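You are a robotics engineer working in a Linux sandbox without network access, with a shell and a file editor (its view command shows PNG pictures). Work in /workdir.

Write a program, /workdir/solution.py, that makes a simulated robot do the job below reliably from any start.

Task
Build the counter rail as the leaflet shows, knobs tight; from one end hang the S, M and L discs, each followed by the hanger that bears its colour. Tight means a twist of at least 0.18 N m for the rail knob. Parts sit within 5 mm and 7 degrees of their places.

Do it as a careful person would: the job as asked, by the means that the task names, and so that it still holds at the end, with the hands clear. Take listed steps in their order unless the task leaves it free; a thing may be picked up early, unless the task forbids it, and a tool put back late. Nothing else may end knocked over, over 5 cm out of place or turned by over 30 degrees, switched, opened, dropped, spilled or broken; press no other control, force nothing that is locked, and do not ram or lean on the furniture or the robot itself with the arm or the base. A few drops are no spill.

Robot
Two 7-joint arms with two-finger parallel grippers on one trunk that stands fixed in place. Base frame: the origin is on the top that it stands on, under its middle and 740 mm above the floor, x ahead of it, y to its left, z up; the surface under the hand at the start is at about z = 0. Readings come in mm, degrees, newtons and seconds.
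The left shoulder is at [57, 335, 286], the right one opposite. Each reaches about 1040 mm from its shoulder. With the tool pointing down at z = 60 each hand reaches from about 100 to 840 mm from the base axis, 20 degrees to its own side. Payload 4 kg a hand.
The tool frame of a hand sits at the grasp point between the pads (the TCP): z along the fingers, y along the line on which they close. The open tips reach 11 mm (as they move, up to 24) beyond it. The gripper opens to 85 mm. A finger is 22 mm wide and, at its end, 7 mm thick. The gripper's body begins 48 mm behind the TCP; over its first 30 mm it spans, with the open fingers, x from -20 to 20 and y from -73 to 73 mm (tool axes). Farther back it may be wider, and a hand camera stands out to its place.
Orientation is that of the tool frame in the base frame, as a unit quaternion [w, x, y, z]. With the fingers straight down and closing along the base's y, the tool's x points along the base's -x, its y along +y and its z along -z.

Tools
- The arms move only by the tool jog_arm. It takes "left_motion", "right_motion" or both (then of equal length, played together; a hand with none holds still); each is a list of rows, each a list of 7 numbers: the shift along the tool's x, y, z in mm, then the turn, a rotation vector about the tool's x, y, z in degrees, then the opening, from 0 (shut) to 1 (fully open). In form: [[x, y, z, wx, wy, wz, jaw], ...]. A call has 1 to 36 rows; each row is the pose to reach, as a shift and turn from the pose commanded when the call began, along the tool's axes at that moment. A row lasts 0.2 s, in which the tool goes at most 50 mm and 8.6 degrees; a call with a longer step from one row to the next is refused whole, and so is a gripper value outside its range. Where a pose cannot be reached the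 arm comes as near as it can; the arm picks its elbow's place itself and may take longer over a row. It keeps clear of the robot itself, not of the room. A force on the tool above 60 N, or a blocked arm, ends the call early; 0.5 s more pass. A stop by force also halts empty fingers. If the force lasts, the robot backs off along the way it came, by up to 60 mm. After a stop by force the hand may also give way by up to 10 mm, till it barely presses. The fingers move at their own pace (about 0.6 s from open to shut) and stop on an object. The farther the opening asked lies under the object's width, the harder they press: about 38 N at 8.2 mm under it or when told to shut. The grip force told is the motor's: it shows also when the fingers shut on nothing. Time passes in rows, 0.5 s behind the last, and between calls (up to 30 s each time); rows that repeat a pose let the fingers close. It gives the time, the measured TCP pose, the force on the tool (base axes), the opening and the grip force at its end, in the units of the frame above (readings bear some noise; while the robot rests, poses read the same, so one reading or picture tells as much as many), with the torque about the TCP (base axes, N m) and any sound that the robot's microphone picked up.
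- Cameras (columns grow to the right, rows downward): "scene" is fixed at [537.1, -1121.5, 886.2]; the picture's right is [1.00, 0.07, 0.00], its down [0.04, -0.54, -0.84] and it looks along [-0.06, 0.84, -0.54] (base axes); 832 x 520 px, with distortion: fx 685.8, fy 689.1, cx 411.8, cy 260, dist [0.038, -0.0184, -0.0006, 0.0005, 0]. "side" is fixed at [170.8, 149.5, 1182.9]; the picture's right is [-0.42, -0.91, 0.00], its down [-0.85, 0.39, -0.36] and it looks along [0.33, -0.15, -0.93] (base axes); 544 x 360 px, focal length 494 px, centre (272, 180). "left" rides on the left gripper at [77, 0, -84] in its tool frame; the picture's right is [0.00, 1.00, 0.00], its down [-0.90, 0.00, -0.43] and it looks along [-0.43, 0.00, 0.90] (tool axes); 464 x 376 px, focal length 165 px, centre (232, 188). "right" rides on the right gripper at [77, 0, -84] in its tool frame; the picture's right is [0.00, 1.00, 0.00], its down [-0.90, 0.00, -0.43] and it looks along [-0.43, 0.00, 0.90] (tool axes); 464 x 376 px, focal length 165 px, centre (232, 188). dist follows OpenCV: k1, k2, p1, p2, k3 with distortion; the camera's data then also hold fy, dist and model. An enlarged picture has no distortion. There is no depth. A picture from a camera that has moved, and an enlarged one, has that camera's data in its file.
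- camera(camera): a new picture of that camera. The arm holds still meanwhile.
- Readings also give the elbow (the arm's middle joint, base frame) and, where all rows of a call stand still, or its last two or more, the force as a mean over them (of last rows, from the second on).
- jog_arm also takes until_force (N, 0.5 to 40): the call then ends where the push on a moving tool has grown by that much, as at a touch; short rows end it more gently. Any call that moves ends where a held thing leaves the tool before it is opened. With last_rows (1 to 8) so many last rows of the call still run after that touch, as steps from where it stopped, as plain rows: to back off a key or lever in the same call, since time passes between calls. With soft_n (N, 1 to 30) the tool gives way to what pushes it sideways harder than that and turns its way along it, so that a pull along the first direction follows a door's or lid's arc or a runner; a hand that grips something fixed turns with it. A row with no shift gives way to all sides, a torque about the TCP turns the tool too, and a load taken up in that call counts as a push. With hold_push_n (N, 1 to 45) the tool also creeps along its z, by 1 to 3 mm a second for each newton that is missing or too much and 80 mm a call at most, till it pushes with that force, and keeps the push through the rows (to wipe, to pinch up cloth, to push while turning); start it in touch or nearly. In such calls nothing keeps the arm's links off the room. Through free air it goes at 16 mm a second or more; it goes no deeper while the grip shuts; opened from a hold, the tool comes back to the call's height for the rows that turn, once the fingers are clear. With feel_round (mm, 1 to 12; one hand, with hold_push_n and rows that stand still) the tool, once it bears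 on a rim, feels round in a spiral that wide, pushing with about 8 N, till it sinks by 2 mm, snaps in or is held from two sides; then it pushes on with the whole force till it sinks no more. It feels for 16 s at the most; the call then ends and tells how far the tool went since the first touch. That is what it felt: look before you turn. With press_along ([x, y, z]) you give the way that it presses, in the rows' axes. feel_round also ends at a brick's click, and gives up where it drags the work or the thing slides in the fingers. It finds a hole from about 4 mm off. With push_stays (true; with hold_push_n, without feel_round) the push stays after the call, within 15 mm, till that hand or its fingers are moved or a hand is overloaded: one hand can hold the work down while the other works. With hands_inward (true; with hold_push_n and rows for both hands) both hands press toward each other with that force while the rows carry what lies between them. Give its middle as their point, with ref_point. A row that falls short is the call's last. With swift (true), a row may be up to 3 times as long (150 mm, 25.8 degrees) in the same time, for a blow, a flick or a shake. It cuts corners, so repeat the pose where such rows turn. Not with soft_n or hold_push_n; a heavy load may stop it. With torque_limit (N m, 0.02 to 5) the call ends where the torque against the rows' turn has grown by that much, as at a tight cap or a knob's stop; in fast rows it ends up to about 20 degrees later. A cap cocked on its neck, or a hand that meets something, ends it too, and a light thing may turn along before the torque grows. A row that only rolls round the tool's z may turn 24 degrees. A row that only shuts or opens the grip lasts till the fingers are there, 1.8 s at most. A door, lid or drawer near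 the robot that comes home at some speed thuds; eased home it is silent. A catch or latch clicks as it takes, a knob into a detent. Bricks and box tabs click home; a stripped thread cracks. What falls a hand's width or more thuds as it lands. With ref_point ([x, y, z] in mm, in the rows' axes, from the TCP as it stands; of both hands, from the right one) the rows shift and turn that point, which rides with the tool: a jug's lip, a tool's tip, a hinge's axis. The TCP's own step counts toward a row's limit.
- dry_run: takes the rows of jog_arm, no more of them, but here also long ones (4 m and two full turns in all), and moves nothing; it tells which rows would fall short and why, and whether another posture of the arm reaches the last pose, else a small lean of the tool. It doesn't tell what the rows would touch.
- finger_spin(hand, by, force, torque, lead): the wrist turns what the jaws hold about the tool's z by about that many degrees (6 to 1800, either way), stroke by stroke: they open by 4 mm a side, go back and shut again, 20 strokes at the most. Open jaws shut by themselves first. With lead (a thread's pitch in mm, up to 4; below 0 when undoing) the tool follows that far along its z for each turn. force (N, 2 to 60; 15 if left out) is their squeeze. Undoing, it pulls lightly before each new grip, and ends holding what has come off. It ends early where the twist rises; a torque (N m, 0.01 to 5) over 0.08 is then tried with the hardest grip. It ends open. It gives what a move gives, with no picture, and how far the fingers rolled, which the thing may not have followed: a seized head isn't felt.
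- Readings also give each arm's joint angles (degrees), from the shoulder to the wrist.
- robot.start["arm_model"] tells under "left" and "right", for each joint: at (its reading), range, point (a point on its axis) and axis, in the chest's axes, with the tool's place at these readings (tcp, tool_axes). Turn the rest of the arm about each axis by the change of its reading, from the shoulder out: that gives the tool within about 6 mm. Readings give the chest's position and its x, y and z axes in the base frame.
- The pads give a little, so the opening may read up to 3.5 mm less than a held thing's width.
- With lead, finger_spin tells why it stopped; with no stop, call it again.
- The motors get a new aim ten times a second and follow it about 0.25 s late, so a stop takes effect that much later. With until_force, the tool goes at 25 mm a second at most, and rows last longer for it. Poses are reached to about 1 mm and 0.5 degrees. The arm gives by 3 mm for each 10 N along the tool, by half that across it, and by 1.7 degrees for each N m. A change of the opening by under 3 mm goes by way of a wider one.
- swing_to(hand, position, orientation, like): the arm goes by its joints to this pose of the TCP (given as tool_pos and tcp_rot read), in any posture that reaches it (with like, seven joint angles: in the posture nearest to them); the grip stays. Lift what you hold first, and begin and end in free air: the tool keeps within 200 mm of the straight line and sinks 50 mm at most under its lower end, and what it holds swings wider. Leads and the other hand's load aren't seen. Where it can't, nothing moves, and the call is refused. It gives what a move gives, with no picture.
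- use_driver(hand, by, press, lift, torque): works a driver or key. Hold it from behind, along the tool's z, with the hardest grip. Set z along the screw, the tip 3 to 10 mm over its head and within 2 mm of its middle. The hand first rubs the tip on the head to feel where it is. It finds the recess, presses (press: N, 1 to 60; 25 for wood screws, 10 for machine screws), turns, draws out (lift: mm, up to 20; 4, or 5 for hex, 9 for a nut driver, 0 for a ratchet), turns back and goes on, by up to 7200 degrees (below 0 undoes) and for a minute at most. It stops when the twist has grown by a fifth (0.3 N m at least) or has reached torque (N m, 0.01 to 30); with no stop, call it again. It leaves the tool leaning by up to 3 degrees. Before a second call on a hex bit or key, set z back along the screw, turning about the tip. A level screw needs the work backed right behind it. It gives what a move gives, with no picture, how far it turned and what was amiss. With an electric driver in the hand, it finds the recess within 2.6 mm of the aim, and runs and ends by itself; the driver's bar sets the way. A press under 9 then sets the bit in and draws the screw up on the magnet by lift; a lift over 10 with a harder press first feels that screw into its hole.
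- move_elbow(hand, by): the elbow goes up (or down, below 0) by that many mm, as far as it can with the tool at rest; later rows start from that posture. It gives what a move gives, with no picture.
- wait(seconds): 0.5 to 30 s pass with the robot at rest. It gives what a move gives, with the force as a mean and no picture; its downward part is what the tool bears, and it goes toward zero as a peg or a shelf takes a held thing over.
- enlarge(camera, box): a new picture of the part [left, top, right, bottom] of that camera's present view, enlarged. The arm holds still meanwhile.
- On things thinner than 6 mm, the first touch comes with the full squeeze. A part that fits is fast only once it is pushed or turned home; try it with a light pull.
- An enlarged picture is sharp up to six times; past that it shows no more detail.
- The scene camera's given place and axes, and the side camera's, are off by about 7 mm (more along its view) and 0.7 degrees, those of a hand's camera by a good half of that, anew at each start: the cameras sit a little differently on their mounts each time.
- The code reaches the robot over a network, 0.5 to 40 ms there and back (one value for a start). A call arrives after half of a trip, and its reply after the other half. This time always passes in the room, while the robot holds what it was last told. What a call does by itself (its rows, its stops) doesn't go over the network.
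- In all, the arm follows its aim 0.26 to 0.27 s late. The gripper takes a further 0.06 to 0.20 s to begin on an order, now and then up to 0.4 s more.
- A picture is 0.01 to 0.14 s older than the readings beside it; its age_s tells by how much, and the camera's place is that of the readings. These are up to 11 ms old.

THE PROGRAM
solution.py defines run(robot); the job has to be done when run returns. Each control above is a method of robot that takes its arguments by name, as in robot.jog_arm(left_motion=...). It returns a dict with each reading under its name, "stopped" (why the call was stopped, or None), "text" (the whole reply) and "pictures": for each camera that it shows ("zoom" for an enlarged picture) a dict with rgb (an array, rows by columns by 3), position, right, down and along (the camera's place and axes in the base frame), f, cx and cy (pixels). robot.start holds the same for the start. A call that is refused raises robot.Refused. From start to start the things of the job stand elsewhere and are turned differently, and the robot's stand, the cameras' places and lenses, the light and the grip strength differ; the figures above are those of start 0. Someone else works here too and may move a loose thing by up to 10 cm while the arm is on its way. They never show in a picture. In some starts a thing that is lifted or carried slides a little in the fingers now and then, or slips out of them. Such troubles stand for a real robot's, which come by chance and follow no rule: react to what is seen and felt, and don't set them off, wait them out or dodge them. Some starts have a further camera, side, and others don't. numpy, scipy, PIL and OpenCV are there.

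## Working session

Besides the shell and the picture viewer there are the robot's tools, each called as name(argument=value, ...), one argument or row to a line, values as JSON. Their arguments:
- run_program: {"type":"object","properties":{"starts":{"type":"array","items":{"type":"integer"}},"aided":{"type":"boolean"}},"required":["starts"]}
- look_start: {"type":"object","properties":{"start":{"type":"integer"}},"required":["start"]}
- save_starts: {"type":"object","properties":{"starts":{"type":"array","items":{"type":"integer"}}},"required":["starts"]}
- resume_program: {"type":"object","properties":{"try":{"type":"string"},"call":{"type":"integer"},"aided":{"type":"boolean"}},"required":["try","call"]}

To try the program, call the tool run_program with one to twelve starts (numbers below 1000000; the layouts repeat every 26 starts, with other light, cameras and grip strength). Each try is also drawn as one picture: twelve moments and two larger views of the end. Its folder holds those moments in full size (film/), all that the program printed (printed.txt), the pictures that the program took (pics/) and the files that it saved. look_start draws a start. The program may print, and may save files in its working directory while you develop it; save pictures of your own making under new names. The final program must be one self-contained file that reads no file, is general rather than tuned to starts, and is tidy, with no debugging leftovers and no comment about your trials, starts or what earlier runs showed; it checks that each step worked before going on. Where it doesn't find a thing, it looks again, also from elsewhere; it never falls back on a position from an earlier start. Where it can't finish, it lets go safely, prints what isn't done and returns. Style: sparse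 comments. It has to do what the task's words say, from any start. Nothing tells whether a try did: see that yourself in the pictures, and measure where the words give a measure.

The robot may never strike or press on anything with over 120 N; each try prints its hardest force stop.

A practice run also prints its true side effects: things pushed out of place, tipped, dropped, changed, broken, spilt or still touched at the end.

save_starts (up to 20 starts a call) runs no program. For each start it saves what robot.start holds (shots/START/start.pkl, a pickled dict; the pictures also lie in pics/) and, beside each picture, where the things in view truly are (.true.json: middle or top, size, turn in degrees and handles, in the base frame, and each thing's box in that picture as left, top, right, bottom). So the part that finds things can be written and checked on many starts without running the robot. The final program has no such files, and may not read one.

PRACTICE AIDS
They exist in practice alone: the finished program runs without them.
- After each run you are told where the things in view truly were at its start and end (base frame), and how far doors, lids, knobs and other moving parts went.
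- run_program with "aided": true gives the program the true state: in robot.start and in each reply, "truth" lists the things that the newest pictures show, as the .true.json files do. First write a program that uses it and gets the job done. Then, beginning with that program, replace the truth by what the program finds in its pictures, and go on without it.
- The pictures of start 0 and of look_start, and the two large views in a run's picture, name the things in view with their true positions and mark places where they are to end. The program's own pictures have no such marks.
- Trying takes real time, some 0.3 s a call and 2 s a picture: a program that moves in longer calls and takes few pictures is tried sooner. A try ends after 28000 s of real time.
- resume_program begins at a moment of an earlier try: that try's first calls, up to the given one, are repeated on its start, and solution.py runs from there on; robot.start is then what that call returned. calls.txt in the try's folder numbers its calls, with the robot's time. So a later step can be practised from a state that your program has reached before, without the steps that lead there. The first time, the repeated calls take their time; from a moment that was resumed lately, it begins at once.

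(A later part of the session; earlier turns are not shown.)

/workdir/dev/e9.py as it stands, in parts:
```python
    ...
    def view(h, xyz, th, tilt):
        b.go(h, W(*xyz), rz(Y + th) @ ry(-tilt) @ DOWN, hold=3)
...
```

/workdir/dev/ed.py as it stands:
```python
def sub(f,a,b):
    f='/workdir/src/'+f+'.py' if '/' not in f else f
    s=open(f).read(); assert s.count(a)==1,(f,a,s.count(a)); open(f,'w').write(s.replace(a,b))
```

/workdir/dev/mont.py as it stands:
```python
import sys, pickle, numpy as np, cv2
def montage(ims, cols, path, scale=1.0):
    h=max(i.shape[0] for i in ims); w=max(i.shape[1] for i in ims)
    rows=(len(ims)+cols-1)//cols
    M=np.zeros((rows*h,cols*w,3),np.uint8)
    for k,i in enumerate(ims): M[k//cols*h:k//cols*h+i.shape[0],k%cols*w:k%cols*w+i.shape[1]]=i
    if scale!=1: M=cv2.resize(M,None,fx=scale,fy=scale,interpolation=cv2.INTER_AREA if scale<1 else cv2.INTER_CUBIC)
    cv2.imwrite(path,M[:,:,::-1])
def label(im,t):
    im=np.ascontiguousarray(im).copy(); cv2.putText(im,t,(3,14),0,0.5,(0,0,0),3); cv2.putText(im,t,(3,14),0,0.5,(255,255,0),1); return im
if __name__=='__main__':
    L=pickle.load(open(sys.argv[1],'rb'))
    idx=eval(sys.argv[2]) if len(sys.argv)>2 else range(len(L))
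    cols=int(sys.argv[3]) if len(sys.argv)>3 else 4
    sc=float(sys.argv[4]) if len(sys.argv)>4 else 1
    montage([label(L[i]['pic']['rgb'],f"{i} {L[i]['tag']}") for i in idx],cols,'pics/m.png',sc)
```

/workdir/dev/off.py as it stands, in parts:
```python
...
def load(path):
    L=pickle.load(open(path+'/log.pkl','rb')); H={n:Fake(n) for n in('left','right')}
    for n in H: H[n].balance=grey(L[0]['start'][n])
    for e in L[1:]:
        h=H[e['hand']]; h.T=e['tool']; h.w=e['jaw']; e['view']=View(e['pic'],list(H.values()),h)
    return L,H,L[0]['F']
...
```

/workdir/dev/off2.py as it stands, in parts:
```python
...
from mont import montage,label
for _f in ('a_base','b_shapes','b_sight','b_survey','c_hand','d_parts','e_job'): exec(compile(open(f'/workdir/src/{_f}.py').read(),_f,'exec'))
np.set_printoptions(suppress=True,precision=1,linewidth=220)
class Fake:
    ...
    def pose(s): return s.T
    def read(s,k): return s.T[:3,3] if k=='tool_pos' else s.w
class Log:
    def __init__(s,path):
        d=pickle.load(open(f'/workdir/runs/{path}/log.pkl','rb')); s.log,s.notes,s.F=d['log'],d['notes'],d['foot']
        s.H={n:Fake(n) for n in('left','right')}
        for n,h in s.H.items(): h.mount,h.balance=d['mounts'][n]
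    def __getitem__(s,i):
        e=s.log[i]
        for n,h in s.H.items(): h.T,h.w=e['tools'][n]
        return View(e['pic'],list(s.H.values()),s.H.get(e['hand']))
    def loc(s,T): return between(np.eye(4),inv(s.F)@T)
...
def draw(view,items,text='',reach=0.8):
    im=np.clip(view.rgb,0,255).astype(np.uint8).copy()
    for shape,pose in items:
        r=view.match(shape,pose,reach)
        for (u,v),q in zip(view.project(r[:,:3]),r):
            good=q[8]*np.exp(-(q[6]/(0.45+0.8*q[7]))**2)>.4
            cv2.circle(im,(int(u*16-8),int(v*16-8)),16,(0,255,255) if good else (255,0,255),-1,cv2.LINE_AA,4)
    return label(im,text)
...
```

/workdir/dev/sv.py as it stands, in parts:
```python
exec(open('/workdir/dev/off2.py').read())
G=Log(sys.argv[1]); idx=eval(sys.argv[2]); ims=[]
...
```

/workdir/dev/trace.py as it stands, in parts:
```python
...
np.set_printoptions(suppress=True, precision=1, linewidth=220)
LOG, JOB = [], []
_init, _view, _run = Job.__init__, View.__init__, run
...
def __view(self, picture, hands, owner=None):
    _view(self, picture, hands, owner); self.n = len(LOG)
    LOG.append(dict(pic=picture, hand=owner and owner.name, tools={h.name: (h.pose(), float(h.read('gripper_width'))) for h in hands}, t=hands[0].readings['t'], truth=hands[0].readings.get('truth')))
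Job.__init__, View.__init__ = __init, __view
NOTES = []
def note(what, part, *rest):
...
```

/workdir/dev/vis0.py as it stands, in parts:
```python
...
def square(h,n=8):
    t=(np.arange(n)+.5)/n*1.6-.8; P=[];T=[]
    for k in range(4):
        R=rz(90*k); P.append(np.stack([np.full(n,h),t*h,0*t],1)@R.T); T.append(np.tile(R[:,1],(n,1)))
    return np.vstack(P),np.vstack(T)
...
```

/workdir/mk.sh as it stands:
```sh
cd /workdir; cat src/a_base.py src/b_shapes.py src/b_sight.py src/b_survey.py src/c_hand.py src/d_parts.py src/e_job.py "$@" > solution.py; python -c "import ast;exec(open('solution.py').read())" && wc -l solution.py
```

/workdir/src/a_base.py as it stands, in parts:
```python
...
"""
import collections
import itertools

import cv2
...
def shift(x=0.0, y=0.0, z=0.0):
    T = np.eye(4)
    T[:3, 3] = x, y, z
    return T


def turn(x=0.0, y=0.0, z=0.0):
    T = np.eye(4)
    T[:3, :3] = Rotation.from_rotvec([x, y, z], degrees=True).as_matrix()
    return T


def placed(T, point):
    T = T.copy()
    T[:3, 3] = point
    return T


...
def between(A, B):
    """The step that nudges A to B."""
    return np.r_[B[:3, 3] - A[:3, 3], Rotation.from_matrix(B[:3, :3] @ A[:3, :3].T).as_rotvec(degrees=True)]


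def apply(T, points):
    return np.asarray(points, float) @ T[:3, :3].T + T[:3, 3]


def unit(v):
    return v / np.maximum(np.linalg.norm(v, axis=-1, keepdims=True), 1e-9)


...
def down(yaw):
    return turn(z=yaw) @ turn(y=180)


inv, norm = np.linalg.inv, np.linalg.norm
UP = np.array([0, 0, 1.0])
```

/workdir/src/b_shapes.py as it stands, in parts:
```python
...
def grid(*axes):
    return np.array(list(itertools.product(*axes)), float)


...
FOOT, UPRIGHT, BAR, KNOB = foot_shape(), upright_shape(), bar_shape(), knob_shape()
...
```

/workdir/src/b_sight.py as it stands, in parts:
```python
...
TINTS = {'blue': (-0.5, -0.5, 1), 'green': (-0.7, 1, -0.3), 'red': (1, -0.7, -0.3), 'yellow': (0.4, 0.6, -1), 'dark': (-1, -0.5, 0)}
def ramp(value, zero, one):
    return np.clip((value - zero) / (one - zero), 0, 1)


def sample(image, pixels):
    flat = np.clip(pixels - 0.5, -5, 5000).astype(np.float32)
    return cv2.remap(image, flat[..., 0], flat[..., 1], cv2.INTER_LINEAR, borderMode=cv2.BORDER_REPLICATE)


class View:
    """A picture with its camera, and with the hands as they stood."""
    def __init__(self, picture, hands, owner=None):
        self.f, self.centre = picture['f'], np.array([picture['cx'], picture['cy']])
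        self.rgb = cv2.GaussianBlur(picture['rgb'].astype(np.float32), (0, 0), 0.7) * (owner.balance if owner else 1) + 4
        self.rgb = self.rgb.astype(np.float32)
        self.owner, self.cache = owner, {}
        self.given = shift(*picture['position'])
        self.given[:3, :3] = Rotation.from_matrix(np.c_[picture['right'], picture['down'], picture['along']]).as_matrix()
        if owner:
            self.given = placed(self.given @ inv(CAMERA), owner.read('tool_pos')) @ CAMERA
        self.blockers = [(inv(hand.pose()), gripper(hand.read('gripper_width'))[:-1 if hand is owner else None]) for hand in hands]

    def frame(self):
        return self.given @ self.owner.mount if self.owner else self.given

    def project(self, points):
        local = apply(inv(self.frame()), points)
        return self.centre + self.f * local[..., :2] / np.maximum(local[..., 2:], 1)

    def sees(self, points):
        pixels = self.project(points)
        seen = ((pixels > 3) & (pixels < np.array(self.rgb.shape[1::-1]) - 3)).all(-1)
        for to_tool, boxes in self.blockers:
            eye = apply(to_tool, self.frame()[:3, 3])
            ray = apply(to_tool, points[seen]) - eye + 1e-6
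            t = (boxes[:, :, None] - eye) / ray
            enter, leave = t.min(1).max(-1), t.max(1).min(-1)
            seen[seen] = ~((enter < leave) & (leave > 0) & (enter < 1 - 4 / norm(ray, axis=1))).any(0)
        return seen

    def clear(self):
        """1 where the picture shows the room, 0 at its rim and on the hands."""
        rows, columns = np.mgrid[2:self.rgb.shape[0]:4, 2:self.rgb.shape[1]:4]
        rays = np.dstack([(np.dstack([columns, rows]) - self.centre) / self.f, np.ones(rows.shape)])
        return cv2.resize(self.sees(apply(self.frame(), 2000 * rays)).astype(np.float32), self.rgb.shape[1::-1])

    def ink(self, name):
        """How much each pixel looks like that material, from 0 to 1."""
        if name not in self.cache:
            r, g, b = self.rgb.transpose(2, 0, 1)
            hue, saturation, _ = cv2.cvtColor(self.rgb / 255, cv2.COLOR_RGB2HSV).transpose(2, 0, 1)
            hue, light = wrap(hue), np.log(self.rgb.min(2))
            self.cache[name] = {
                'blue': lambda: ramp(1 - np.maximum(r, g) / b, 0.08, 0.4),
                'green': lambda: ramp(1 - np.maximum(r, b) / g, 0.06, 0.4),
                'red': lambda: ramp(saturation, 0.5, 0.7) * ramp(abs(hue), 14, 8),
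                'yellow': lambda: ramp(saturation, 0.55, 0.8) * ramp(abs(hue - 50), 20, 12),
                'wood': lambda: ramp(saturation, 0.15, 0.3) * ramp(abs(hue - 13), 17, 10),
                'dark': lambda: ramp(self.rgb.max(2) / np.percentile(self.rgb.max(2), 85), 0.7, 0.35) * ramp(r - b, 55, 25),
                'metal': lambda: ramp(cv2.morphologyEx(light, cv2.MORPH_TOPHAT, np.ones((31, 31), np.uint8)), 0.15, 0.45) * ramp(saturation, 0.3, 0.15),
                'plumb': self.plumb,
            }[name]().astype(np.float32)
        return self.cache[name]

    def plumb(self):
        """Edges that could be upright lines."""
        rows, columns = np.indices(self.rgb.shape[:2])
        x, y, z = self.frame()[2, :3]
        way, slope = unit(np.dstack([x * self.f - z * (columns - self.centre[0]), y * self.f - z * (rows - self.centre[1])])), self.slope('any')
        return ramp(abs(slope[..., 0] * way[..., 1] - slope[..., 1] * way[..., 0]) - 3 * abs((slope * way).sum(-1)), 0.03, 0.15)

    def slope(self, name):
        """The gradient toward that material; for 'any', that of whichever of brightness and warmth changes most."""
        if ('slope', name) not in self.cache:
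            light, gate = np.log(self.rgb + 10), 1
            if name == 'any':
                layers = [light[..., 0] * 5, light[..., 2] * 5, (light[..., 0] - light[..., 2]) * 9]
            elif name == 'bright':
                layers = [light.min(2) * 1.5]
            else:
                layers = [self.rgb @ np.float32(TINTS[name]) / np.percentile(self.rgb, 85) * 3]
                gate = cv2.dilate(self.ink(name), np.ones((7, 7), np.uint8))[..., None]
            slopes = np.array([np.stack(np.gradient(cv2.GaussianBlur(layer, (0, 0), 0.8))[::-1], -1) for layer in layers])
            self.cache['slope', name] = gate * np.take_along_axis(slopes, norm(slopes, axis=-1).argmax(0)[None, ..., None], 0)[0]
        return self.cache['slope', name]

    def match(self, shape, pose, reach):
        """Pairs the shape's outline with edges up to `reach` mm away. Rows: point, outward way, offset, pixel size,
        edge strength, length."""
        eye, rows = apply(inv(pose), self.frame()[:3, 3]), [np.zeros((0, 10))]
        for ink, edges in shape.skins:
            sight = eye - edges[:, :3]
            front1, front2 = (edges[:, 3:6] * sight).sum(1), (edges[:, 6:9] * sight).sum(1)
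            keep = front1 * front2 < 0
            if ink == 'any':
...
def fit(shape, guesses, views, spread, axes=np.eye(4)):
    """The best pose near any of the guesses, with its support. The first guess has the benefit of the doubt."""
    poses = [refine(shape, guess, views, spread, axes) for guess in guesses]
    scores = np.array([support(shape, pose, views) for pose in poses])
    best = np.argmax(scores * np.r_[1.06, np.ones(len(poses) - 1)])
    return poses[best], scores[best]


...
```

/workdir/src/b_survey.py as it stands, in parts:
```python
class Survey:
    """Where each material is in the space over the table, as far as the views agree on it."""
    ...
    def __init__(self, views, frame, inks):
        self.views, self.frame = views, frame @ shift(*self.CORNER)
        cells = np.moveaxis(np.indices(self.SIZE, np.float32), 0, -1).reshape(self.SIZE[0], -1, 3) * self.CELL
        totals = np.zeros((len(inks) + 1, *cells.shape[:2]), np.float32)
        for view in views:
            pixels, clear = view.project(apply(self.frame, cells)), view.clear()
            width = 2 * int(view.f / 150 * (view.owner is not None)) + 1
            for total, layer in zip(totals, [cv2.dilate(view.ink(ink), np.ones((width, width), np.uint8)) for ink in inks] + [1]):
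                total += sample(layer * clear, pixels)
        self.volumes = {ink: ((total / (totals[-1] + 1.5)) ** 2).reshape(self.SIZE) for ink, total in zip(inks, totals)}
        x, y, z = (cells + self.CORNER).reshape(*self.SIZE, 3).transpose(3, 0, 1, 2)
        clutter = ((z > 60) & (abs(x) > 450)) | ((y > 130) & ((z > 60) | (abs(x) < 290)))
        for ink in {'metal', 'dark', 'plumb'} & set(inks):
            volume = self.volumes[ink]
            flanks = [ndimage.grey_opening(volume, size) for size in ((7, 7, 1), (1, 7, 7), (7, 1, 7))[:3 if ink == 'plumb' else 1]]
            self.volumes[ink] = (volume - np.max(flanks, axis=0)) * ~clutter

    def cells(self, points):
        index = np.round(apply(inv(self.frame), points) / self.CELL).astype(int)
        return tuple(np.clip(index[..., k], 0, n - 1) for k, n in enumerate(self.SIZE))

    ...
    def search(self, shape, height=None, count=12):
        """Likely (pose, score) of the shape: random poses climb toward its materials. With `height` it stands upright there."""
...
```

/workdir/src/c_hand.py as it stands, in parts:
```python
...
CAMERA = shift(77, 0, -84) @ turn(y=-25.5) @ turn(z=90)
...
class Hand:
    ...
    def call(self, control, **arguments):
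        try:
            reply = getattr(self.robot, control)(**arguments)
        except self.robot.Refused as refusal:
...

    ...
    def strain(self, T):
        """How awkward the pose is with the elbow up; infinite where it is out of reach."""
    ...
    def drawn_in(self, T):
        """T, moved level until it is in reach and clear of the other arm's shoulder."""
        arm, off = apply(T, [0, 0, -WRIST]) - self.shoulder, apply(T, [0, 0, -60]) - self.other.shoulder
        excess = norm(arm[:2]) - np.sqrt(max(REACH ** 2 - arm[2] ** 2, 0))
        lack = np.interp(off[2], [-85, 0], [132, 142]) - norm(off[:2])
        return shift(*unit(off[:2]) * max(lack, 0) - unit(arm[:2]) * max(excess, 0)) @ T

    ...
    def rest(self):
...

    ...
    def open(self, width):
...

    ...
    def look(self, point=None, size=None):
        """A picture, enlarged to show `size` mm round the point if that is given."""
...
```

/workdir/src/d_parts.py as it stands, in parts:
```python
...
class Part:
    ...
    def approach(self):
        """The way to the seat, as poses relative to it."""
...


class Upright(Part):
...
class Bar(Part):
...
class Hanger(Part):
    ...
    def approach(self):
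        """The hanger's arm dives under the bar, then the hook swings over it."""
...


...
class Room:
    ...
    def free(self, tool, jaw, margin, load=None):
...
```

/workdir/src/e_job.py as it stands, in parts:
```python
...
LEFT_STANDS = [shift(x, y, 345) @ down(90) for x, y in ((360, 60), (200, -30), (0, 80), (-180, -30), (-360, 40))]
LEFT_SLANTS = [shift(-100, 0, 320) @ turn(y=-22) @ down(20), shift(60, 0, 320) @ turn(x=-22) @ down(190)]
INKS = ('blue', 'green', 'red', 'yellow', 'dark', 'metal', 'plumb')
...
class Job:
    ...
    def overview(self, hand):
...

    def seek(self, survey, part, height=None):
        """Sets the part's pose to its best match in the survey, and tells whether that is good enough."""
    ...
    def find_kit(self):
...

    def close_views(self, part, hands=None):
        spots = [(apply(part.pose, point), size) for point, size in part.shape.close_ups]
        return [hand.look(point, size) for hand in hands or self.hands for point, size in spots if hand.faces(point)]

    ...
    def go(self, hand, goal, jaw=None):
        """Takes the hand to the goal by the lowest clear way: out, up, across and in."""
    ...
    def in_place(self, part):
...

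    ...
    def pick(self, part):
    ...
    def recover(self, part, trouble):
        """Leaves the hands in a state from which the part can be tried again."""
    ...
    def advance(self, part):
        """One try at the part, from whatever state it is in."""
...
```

```bash
cd /workdir && python - <<'EOF'
exec(open('/workdir/dev/ed.py').read())
sub('a_base','import collections\n','import collections\nimport functools\n')
sub('b_sight','''        self.f, self.centre = picture['f'], np.array([picture['cx'], picture['cy']])
        self.rgb = cv2.GaussianBlur(picture['rgb'].astype(np.float32), (0, 0), 0.7) * (owner.balance if owner else 1) + 4
        self.rgb = self.rgb.astype(np.float32)
        self.owner, self.cache = owner, {}
''','''        self.f, self.centre = float(picture['f']), np.float32([picture['cx'], picture['cy']])
        self.picture, self.size, self.owner = picture['rgb'], picture['rgb'].shape[1::-1], owner
''')
sub('b_sight','''    def project(self, points):
        local = apply(inv(self.frame()), points)
''','''    def rgb(self):
        return cv2.GaussianBlur(np.float32(self.picture), (0, 0), 0.7) * np.float32(self.owner.balance if self.owner else 1) + 4

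    def project(self, points):
        to_camera = inv(self.frame()).astype(points.dtype)
        local = points @ to_camera[:3, :3].T + to_camera[:3, 3]
''')
sub('b_sight','np.array(self.rgb.shape[1::-1]) - 3','np.array(self.size) - 3')
sub('b_sight','np.mgrid[2:self.rgb.shape[0]:4, 2:self.rgb.shape[1]:4]','np.mgrid[2:self.size[1]:4, 2:self.size[0]:4]')
sub('b_sight','.astype(np.float32), self.rgb.shape[1::-1])','.astype(np.float32), self.size)')
s=open('src/b_sight.py').read()
a=s.index('    def ink(self, name):'); b=s.index('    def match(self')
s=s[:a]+'''    def ink(self, name):
        """How much each pixel looks like that material, from 0 to 1."""
        rgb = self.rgb()
        r, g, b = cv2.split(rgb)
        hue, saturation, value = cv2.split(cv2.cvtColor(rgb, cv2.COLOR_RGB2HSV))
        hue, light = hue - 360 * (hue > 180), np.log(value * (1 - saturation))
        return {
            'blue': lambda: ramp(1 - np.maximum(r, g) / b, 0.08, 0.4),
            'green': lambda: ramp(1 - np.maximum(r, b) / g, 0.06, 0.4),
            'red': lambda: ramp(saturation, 0.5, 0.7) * ramp(abs(hue), 14, 8),
            'yellow': lambda: ramp(saturation, 0.55, 0.8) * ramp(abs(hue - 50), 20, 12),
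            'wood': lambda: ramp(saturation, 0.15, 0.3) * ramp(abs(hue - 13), 17, 10),
            'dark': lambda: ramp(value / np.percentile(value, 85), 0.7, 0.35) * ramp(r - b, 55, 25),
            'metal': lambda: ramp(cv2.morphologyEx(light, cv2.MORPH_TOPHAT, np.ones((31, 31), np.uint8)), 0.15, 0.45) * ramp(saturation, 0.3, 0.15),
            'plumb': self.plumb,
        }[name]().astype(np.float32)

    def plumb(self):
        """Edges that could be upright lines."""
        rows, columns = np.indices(self.size[::-1])
        x, y, z = self.frame()[2, :3]
        way, slope = unit(np.dstack([x * self.f - z * (columns - self.centre[0]), y * self.f - z * (rows - self.centre[1])])), self.slope('any')
        return ramp(abs(slope[..., 0] * way[..., 1] - slope[..., 1] * way[..., 0]) - 3 * abs((slope * way).sum(-1)), 0.03, 0.15)

    @functools.lru_cache(maxsize=44)
    def slope(self, name):
        """The gradient toward that material; for 'any', that of whichever of brightness and warmth changes most."""
        rgb, gate = self.rgb(), 1
        light = np.log(rgb + 10)
        if name == 'any':
            layers = [light[..., 0] * 5, light[..., 2] * 5, (light[..., 0] - light[..., 2]) * 9]
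        elif name == 'bright':
            layers = [light.min(2) * 1.5]
        else:
            layers = [rgb @ np.float32(TINTS[name]) * float(3 / np.percentile(rgb, 85))]
            gate = cv2.dilate(self.ink(name), np.ones((7, 7), np.uint8))[..., None]
        slopes = np.array([np.stack(np.gradient(cv2.GaussianBlur(layer, (0, 0), 0.8))[::-1], -1) for layer in layers])
        return gate * np.take_along_axis(slopes, norm(slopes, axis=-1).argmax(0)[None, ..., None], 0)[0]

'''+s[b:]
open('src/b_sight.py','w').write(s)
sub('b_survey','''        cells = np.moveaxis(np.indices(self.SIZE, np.float32), 0, -1).reshape(self.SIZE[0], -1, 3) * self.CELL
''','''        cells = np.float32(apply(self.frame, np.indices(self.SIZE, np.int16).reshape(3, -1).T * self.CELL)).reshape(self.SIZE[0], -1, 3)
''')
sub('b_survey','view.project(apply(self.frame, cells))','view.project(cells)')
sub('b_survey','''        x, y, z = (cells + self.CORNER).reshape(*self.SIZE, 3).transpose(3, 0, 1, 2)
''','''        x, y, z = (index * self.CELL + corner for index, corner in zip(np.indices(self.SIZE, sparse=True), self.CORNER))
''')
sub('c_hand','[132, 142]','[127, 137]')
sub('e_job','''    def close_views(self''','''    def vantage(self, hand, point, azimuth):
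        """A free pose from which the hand's camera sees the point from about that side, or None."""
        options, room = [], self.room(hand)
        for distance, slant, aside, lean, yaw in itertools.product((230, 320, 420), (40, 25), (0, -35, 35), (0, 20, 40), range(0, 360, 45)):
            side = turn(z=azimuth + aside)
            eye, tool = point + distance * (side @ turn(y=slant))[:3, 2], side @ turn(y=lean) @ down(yaw)
            tool = placed(tool, eye - apply(tool, CAMERA[:3, 3]))
            x, y, z = apply(inv(tool @ CAMERA), point)
            if abs(x) < 0.8 * z and -0.8 * z < y < 0.1 * z:
                options.append((distance / 5 - slant + abs(aside) / 2 + lean / 3 + hand.strain(tool), tool))
        options.sort(key=lambda option: option[0])
        return next((tool for cost, tool in options if cost < np.inf and all(room.free(shift(z=up) @ tool, 85, 25) for up in (0, 70, 140))), None)

    def close_views(self''')
s=open('dev/off2.py').read().replace('np.clip(view.rgb,','np.clip(view.rgb(),'); open('dev/off2.py','w').write(s)
EOF
cat > dev/drop1.py <<'EOF'

import random, resource
MORE = [shift(330, 210, 345) @ turn(x=-15) @ down(130), shift(150, 70, 330) @ turn(y=-28) @ down(90), shift(400, -70, 320) @ turn(x=-18, y=-14) @ down(120),
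        shift(20, -110, 320) @ turn(x=-10) @ down(90), shift(-200, 130, 345) @ turn(y=25) @ down(90), shift(-380, -130, 320) @ turn(x=-15) @ down(70)]
BACK = [shift(250, 380, 345) @ down(150), shift(0, 200, 345) @ down(100), shift(-240, 200, 345) @ down(60)]
ARM = {'rows': None}
_play = Hand.play
def __play(self, poses, **options):
    if ARM['rows'] is not None and self.holds and not options:
        if ARM['rows'] < len(poses):
            n, ARM['rows'] = ARM['rows'], None
            rows = [[*between(np.eye(4), inv(self.aim) @ T).tolist(), (0 if k < n else (self.holds + 7) / 85)] for k, T in enumerate(poses[:n + 4])]
            self.call('jog_arm', **{f'{self.name}_motion': rows[-36:]}); self.aim = poses[:n + 4][-1]
            print('FORCED DROP at', between(np.eye(4), inv(JOB[0].foot) @ poses[n])[:3])
            poses = [self.aim] * 6
        else:
            ARM['rows'] -= len(poses)
    return _play(self, poses, **options)
Hand.play = __play
def build(job):
    rng = random.Random(str(job.readings['left_tool_pos']) + str(job.readings['right_tool_pos']))
    job.find_kit(); L = job.left
    early = rng.random() < 0.35
    hangers = job.parts[-3:]
    keep, drop = ([], [*job.uprights, job.bar, job.knobs[0], job.discs[1]]) if early else ([*job.uprights, job.bar], [*job.knobs, *rng.sample(job.discs, 2), hangers[2], hangers[0]])
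    for part in keep:
        for _ in range(3):
            try:
                if not job.in_place(part): job.advance(part)
            except Trouble as t: print(t); job.recover(part, t)
    for part in drop:
        try:
            job.pick(part)
            seat = job.foot @ shift(part.station, 0, part.seated)
            seat = min((seat @ turn(z=y) for y in part.turns), key=lambda s: L.strain(s @ inv(part.held)))
            ARM['rows'] = rng.randint(0, 22)
            job.go(L, seat @ part.approach()[0] @ inv(part.held))
            L.open(60)
        except Trouble as t: print(part.name, t)
        part.hand = part.pose = L.holds = ARM['rows'] = None
        L.open(85)
    note('survey', None, len(LOG))
    job.overview(job.right)
    for stand in LEFT_STANDS + LEFT_SLANTS + MORE + BACK:
        try: job.go(L, job.foot @ stand); L.rest(); job.overview(L)
        except Trouble as t: print('stand', between(np.eye(4), stand)[:3], t)
    seen = {}
    for e in LOG[NOTES[-1][2][0]:]:
        for t in e['truth']: seen[t['name'], tuple(np.round(np.array(t['centre']) / 15))] = t
    for t in seen.values():
        c = apply(inv(job.foot), t['centre'])
        if any(k in t['name'] for k in ('knob', 'disc', 'upright', 'bar', 'hanger')) and not any(p.pose is not None and norm((p.pose[:3, 3] - t['centre'])[:2]) < 5 for p in job.parts):
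            n = len(LOG)
            for azimuth in (45, 135, 225, 315)[:4 if 'knob' in t['name'] or t['tilt'] > 5 else 0]:
                try:
                    T = job.vantage(L, np.array(t['centre'], float), azimuth)
                    if T is None: print('no vantage'); continue
                    job.go(L, T); L.rest(); L.look(np.array(t['centre']), 70 if 'knob' in t['name'] else 130 if 'disc' in t['name'] else 330)
                except Trouble as e: print('vantage', e)
            note('inspect', None, t['name'], c, t['tilt'], n, len(LOG))
    print('RSS', resource.getrusage(0).ru_maxrss // 1024, 'CPU', int(time.process_time()))
Job.build = build
EOF
sh mk.sh dev/trace.py dev/drop1.py; cat > dev/t12.py <<'EOF'
exec(open('/workdir/dev/off2.py').read())
import resource
G=Log('024_start14'); r=lambda: resource.getrusage(0).ru_maxrss//1024
views=[G[i] for i in range(44) if G.log[i]['hand'] and 160<G.log[i]['pic']['f']<330][2:]
print(len(views),r()); t=time.time(); S=Survey(views,G.F,INKS); print(r(),time.time()-t)
j=Job.__new__(Job); note=lambda *a: print(a[1].name,G.loc(a[2]),a[3])
for p in (Bar('bar',0),Upright('u',0),Upright('u',0),Hanger('red',137,0)): j.seek(S,p,p.stowed); print(r(),time.time()-t)
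EOF
python dev/t12.py
```

```text
1256 solution.py
22 130
324 7.2014288902282715
bar [   0.  -130.5   29.1    0.    -5.9 -179.9] 0.6205492386439847
324 16.748534679412842
u [279.9  80.  190.4   0.1   0.1 -88.9] 0.5571961794655229
324 21.696523427963257
u [374.9  84.4 184.7  -0.7   0.2 -89.3] 0.42476656446157035
324 26.187394380569458
red hanger [-279.2  -19.9  139.1   -0.     0.5   -0. ] 0.6646743181481495
324 34.55218982696533
```

```bash
cd /workdir && python - <<'EOF'
exec(open('/workdir/dev/ed.py').read())
sub('b_survey','''        cells = np.float32(apply(self.frame, np.indices(self.SIZE, np.int16).reshape(3, -1).T * self.CELL)).reshape(self.SIZE[0], -1, 3)
        totals = np.zeros((len(inks) + 1, *cells.shape[:2]), np.float32)
        for view in views:
            pixels, clear = view.project(cells), view.clear()
            width = 2 * int(view.f / 150 * (view.owner is not None)) + 1
            for total, layer in zip(totals, [cv2.dilate(view.ink(ink), np.ones((width, width), np.uint8)) for ink in inks] + [1]):
                total += sample(layer * clear, pixels)
        self.volumes = {ink: ((total / (totals[-1] + 1.5)) ** 2).reshape(self.SIZE) for ink, total in zip(inks, totals)}
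''','''        floor = np.float32(apply(self.frame, grid(*map(range, self.SIZE[:2]), [0]) * self.CELL)).reshape(*self.SIZE[:2], 3)
        totals = np.zeros((len(inks) + 1, *self.SIZE), np.float32)
        for view in views:
            width, clear = 2 * int(view.f / 150 * (view.owner is not None)) + 1, view.clear()
            layers = np.dstack([cv2.dilate(view.ink(ink), np.ones((width, width), np.uint8)) * clear for ink in inks] + [clear])
            for level in range(self.SIZE[2]):
                totals[..., level] += sample(layers, view.project(floor + np.float32(UP * level * self.CELL))).transpose(2, 0, 1)
        totals[:-1] /= totals[-1] + 1.5
        self.volumes = dict(zip(inks, np.square(totals, out=totals)))
''')
sub('b_survey','self.volumes[ink] = (volume - np.max(flanks, axis=0)) * ~clutter','volume[:] = (volume - np.max(flanks, axis=0)) * ~clutter')
s=open('dev/trace.py').read()
s=s.replace("LOG, JOB = [], []","LOG, JOB, PICS = [], [], open('pics.bin', 'wb')")
s=s.replace("    LOG.append(dict(pic=picture,","    at = PICS.tell(); pickle.dump(picture['rgb'], PICS); PICS.flush()\n    LOG.append(dict(at=at, pic={k: v for k, v in picture.items() if k != 'rgb'},")
open('dev/trace.py','w').write(s)
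s=open('dev/off2.py').read()
s=s.replace("s.log,s.notes,s.F=","s.path,s.states=path,d.get('states'); s.log,s.notes,s.F=")
s=s.replace("        return View(e['pic'],","        pic=dict(e['pic'])\n        if 'at' in e:\n            f=open(f'/workdir/runs/{s.path}/pics.bin','rb'); f.seek(e['at']); pic['rgb']=pickle.load(f)\n        return View(pic,")
open('dev/off2.py','w').write(s)
EOF
cat > dev/t12.py <<'EOF'
exec(open('/workdir/dev/off2.py').read())
import resource
G=Log('024_start14'); r=lambda: resource.getrusage(0).ru_maxrss//1024
views=[G[i] for i in range(44) if G.log[i]['hand'] and 160<G.log[i]['pic']['f']<330][2:]
print(len(views),r()); t=time.time(); S=Survey(views,G.F,INKS); print(r(),time.time()-t)
V=views[1::2]
T=G.F@shift(370,80,191); p,s=fit(UPRIGHT,[T],V,(6,6,2,2,2,10)); print(G.loc(p),s)
print([(G.loc(p)[:3],round(m,2)) for p,m in S.search(UPRIGHT,191)][:4], r())
W=G.F@shift(374.9,84.4,184.7)
ims=[draw(v,[(UPRIGHT,p)]) for v in V if v.sees(apply(p,UPRIGHT.points)).mean()>0.3]
montage(ims,4,'pics/m.png',0.8)
EOF
python dev/t12.py
```

```text
22 130
280 8.679008960723877
[369.9  80.  190.6   1.   -0.8   1.8] 0.5677580346842482
[(array([281.5,  81.9, 191. ]), np.float32(0.53)), (array([376.5,  84.4, 191. ]), np.float32(0.5)), (array([-334. ,  -21.4,  191. ]), np.float32(0.46)), (array([358.7,  74. , 191. ]), np.float32(0.44))] 280
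```

View /workdir/pics/m.png

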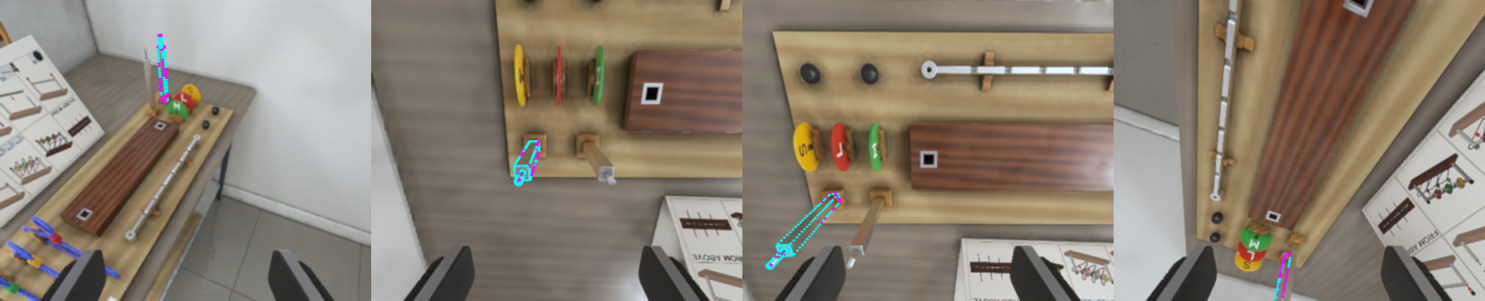

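```bash
cd /workdir && sh mk.sh dev/trace.py dev/drop1.py
```

```text
1258 solution.py
```

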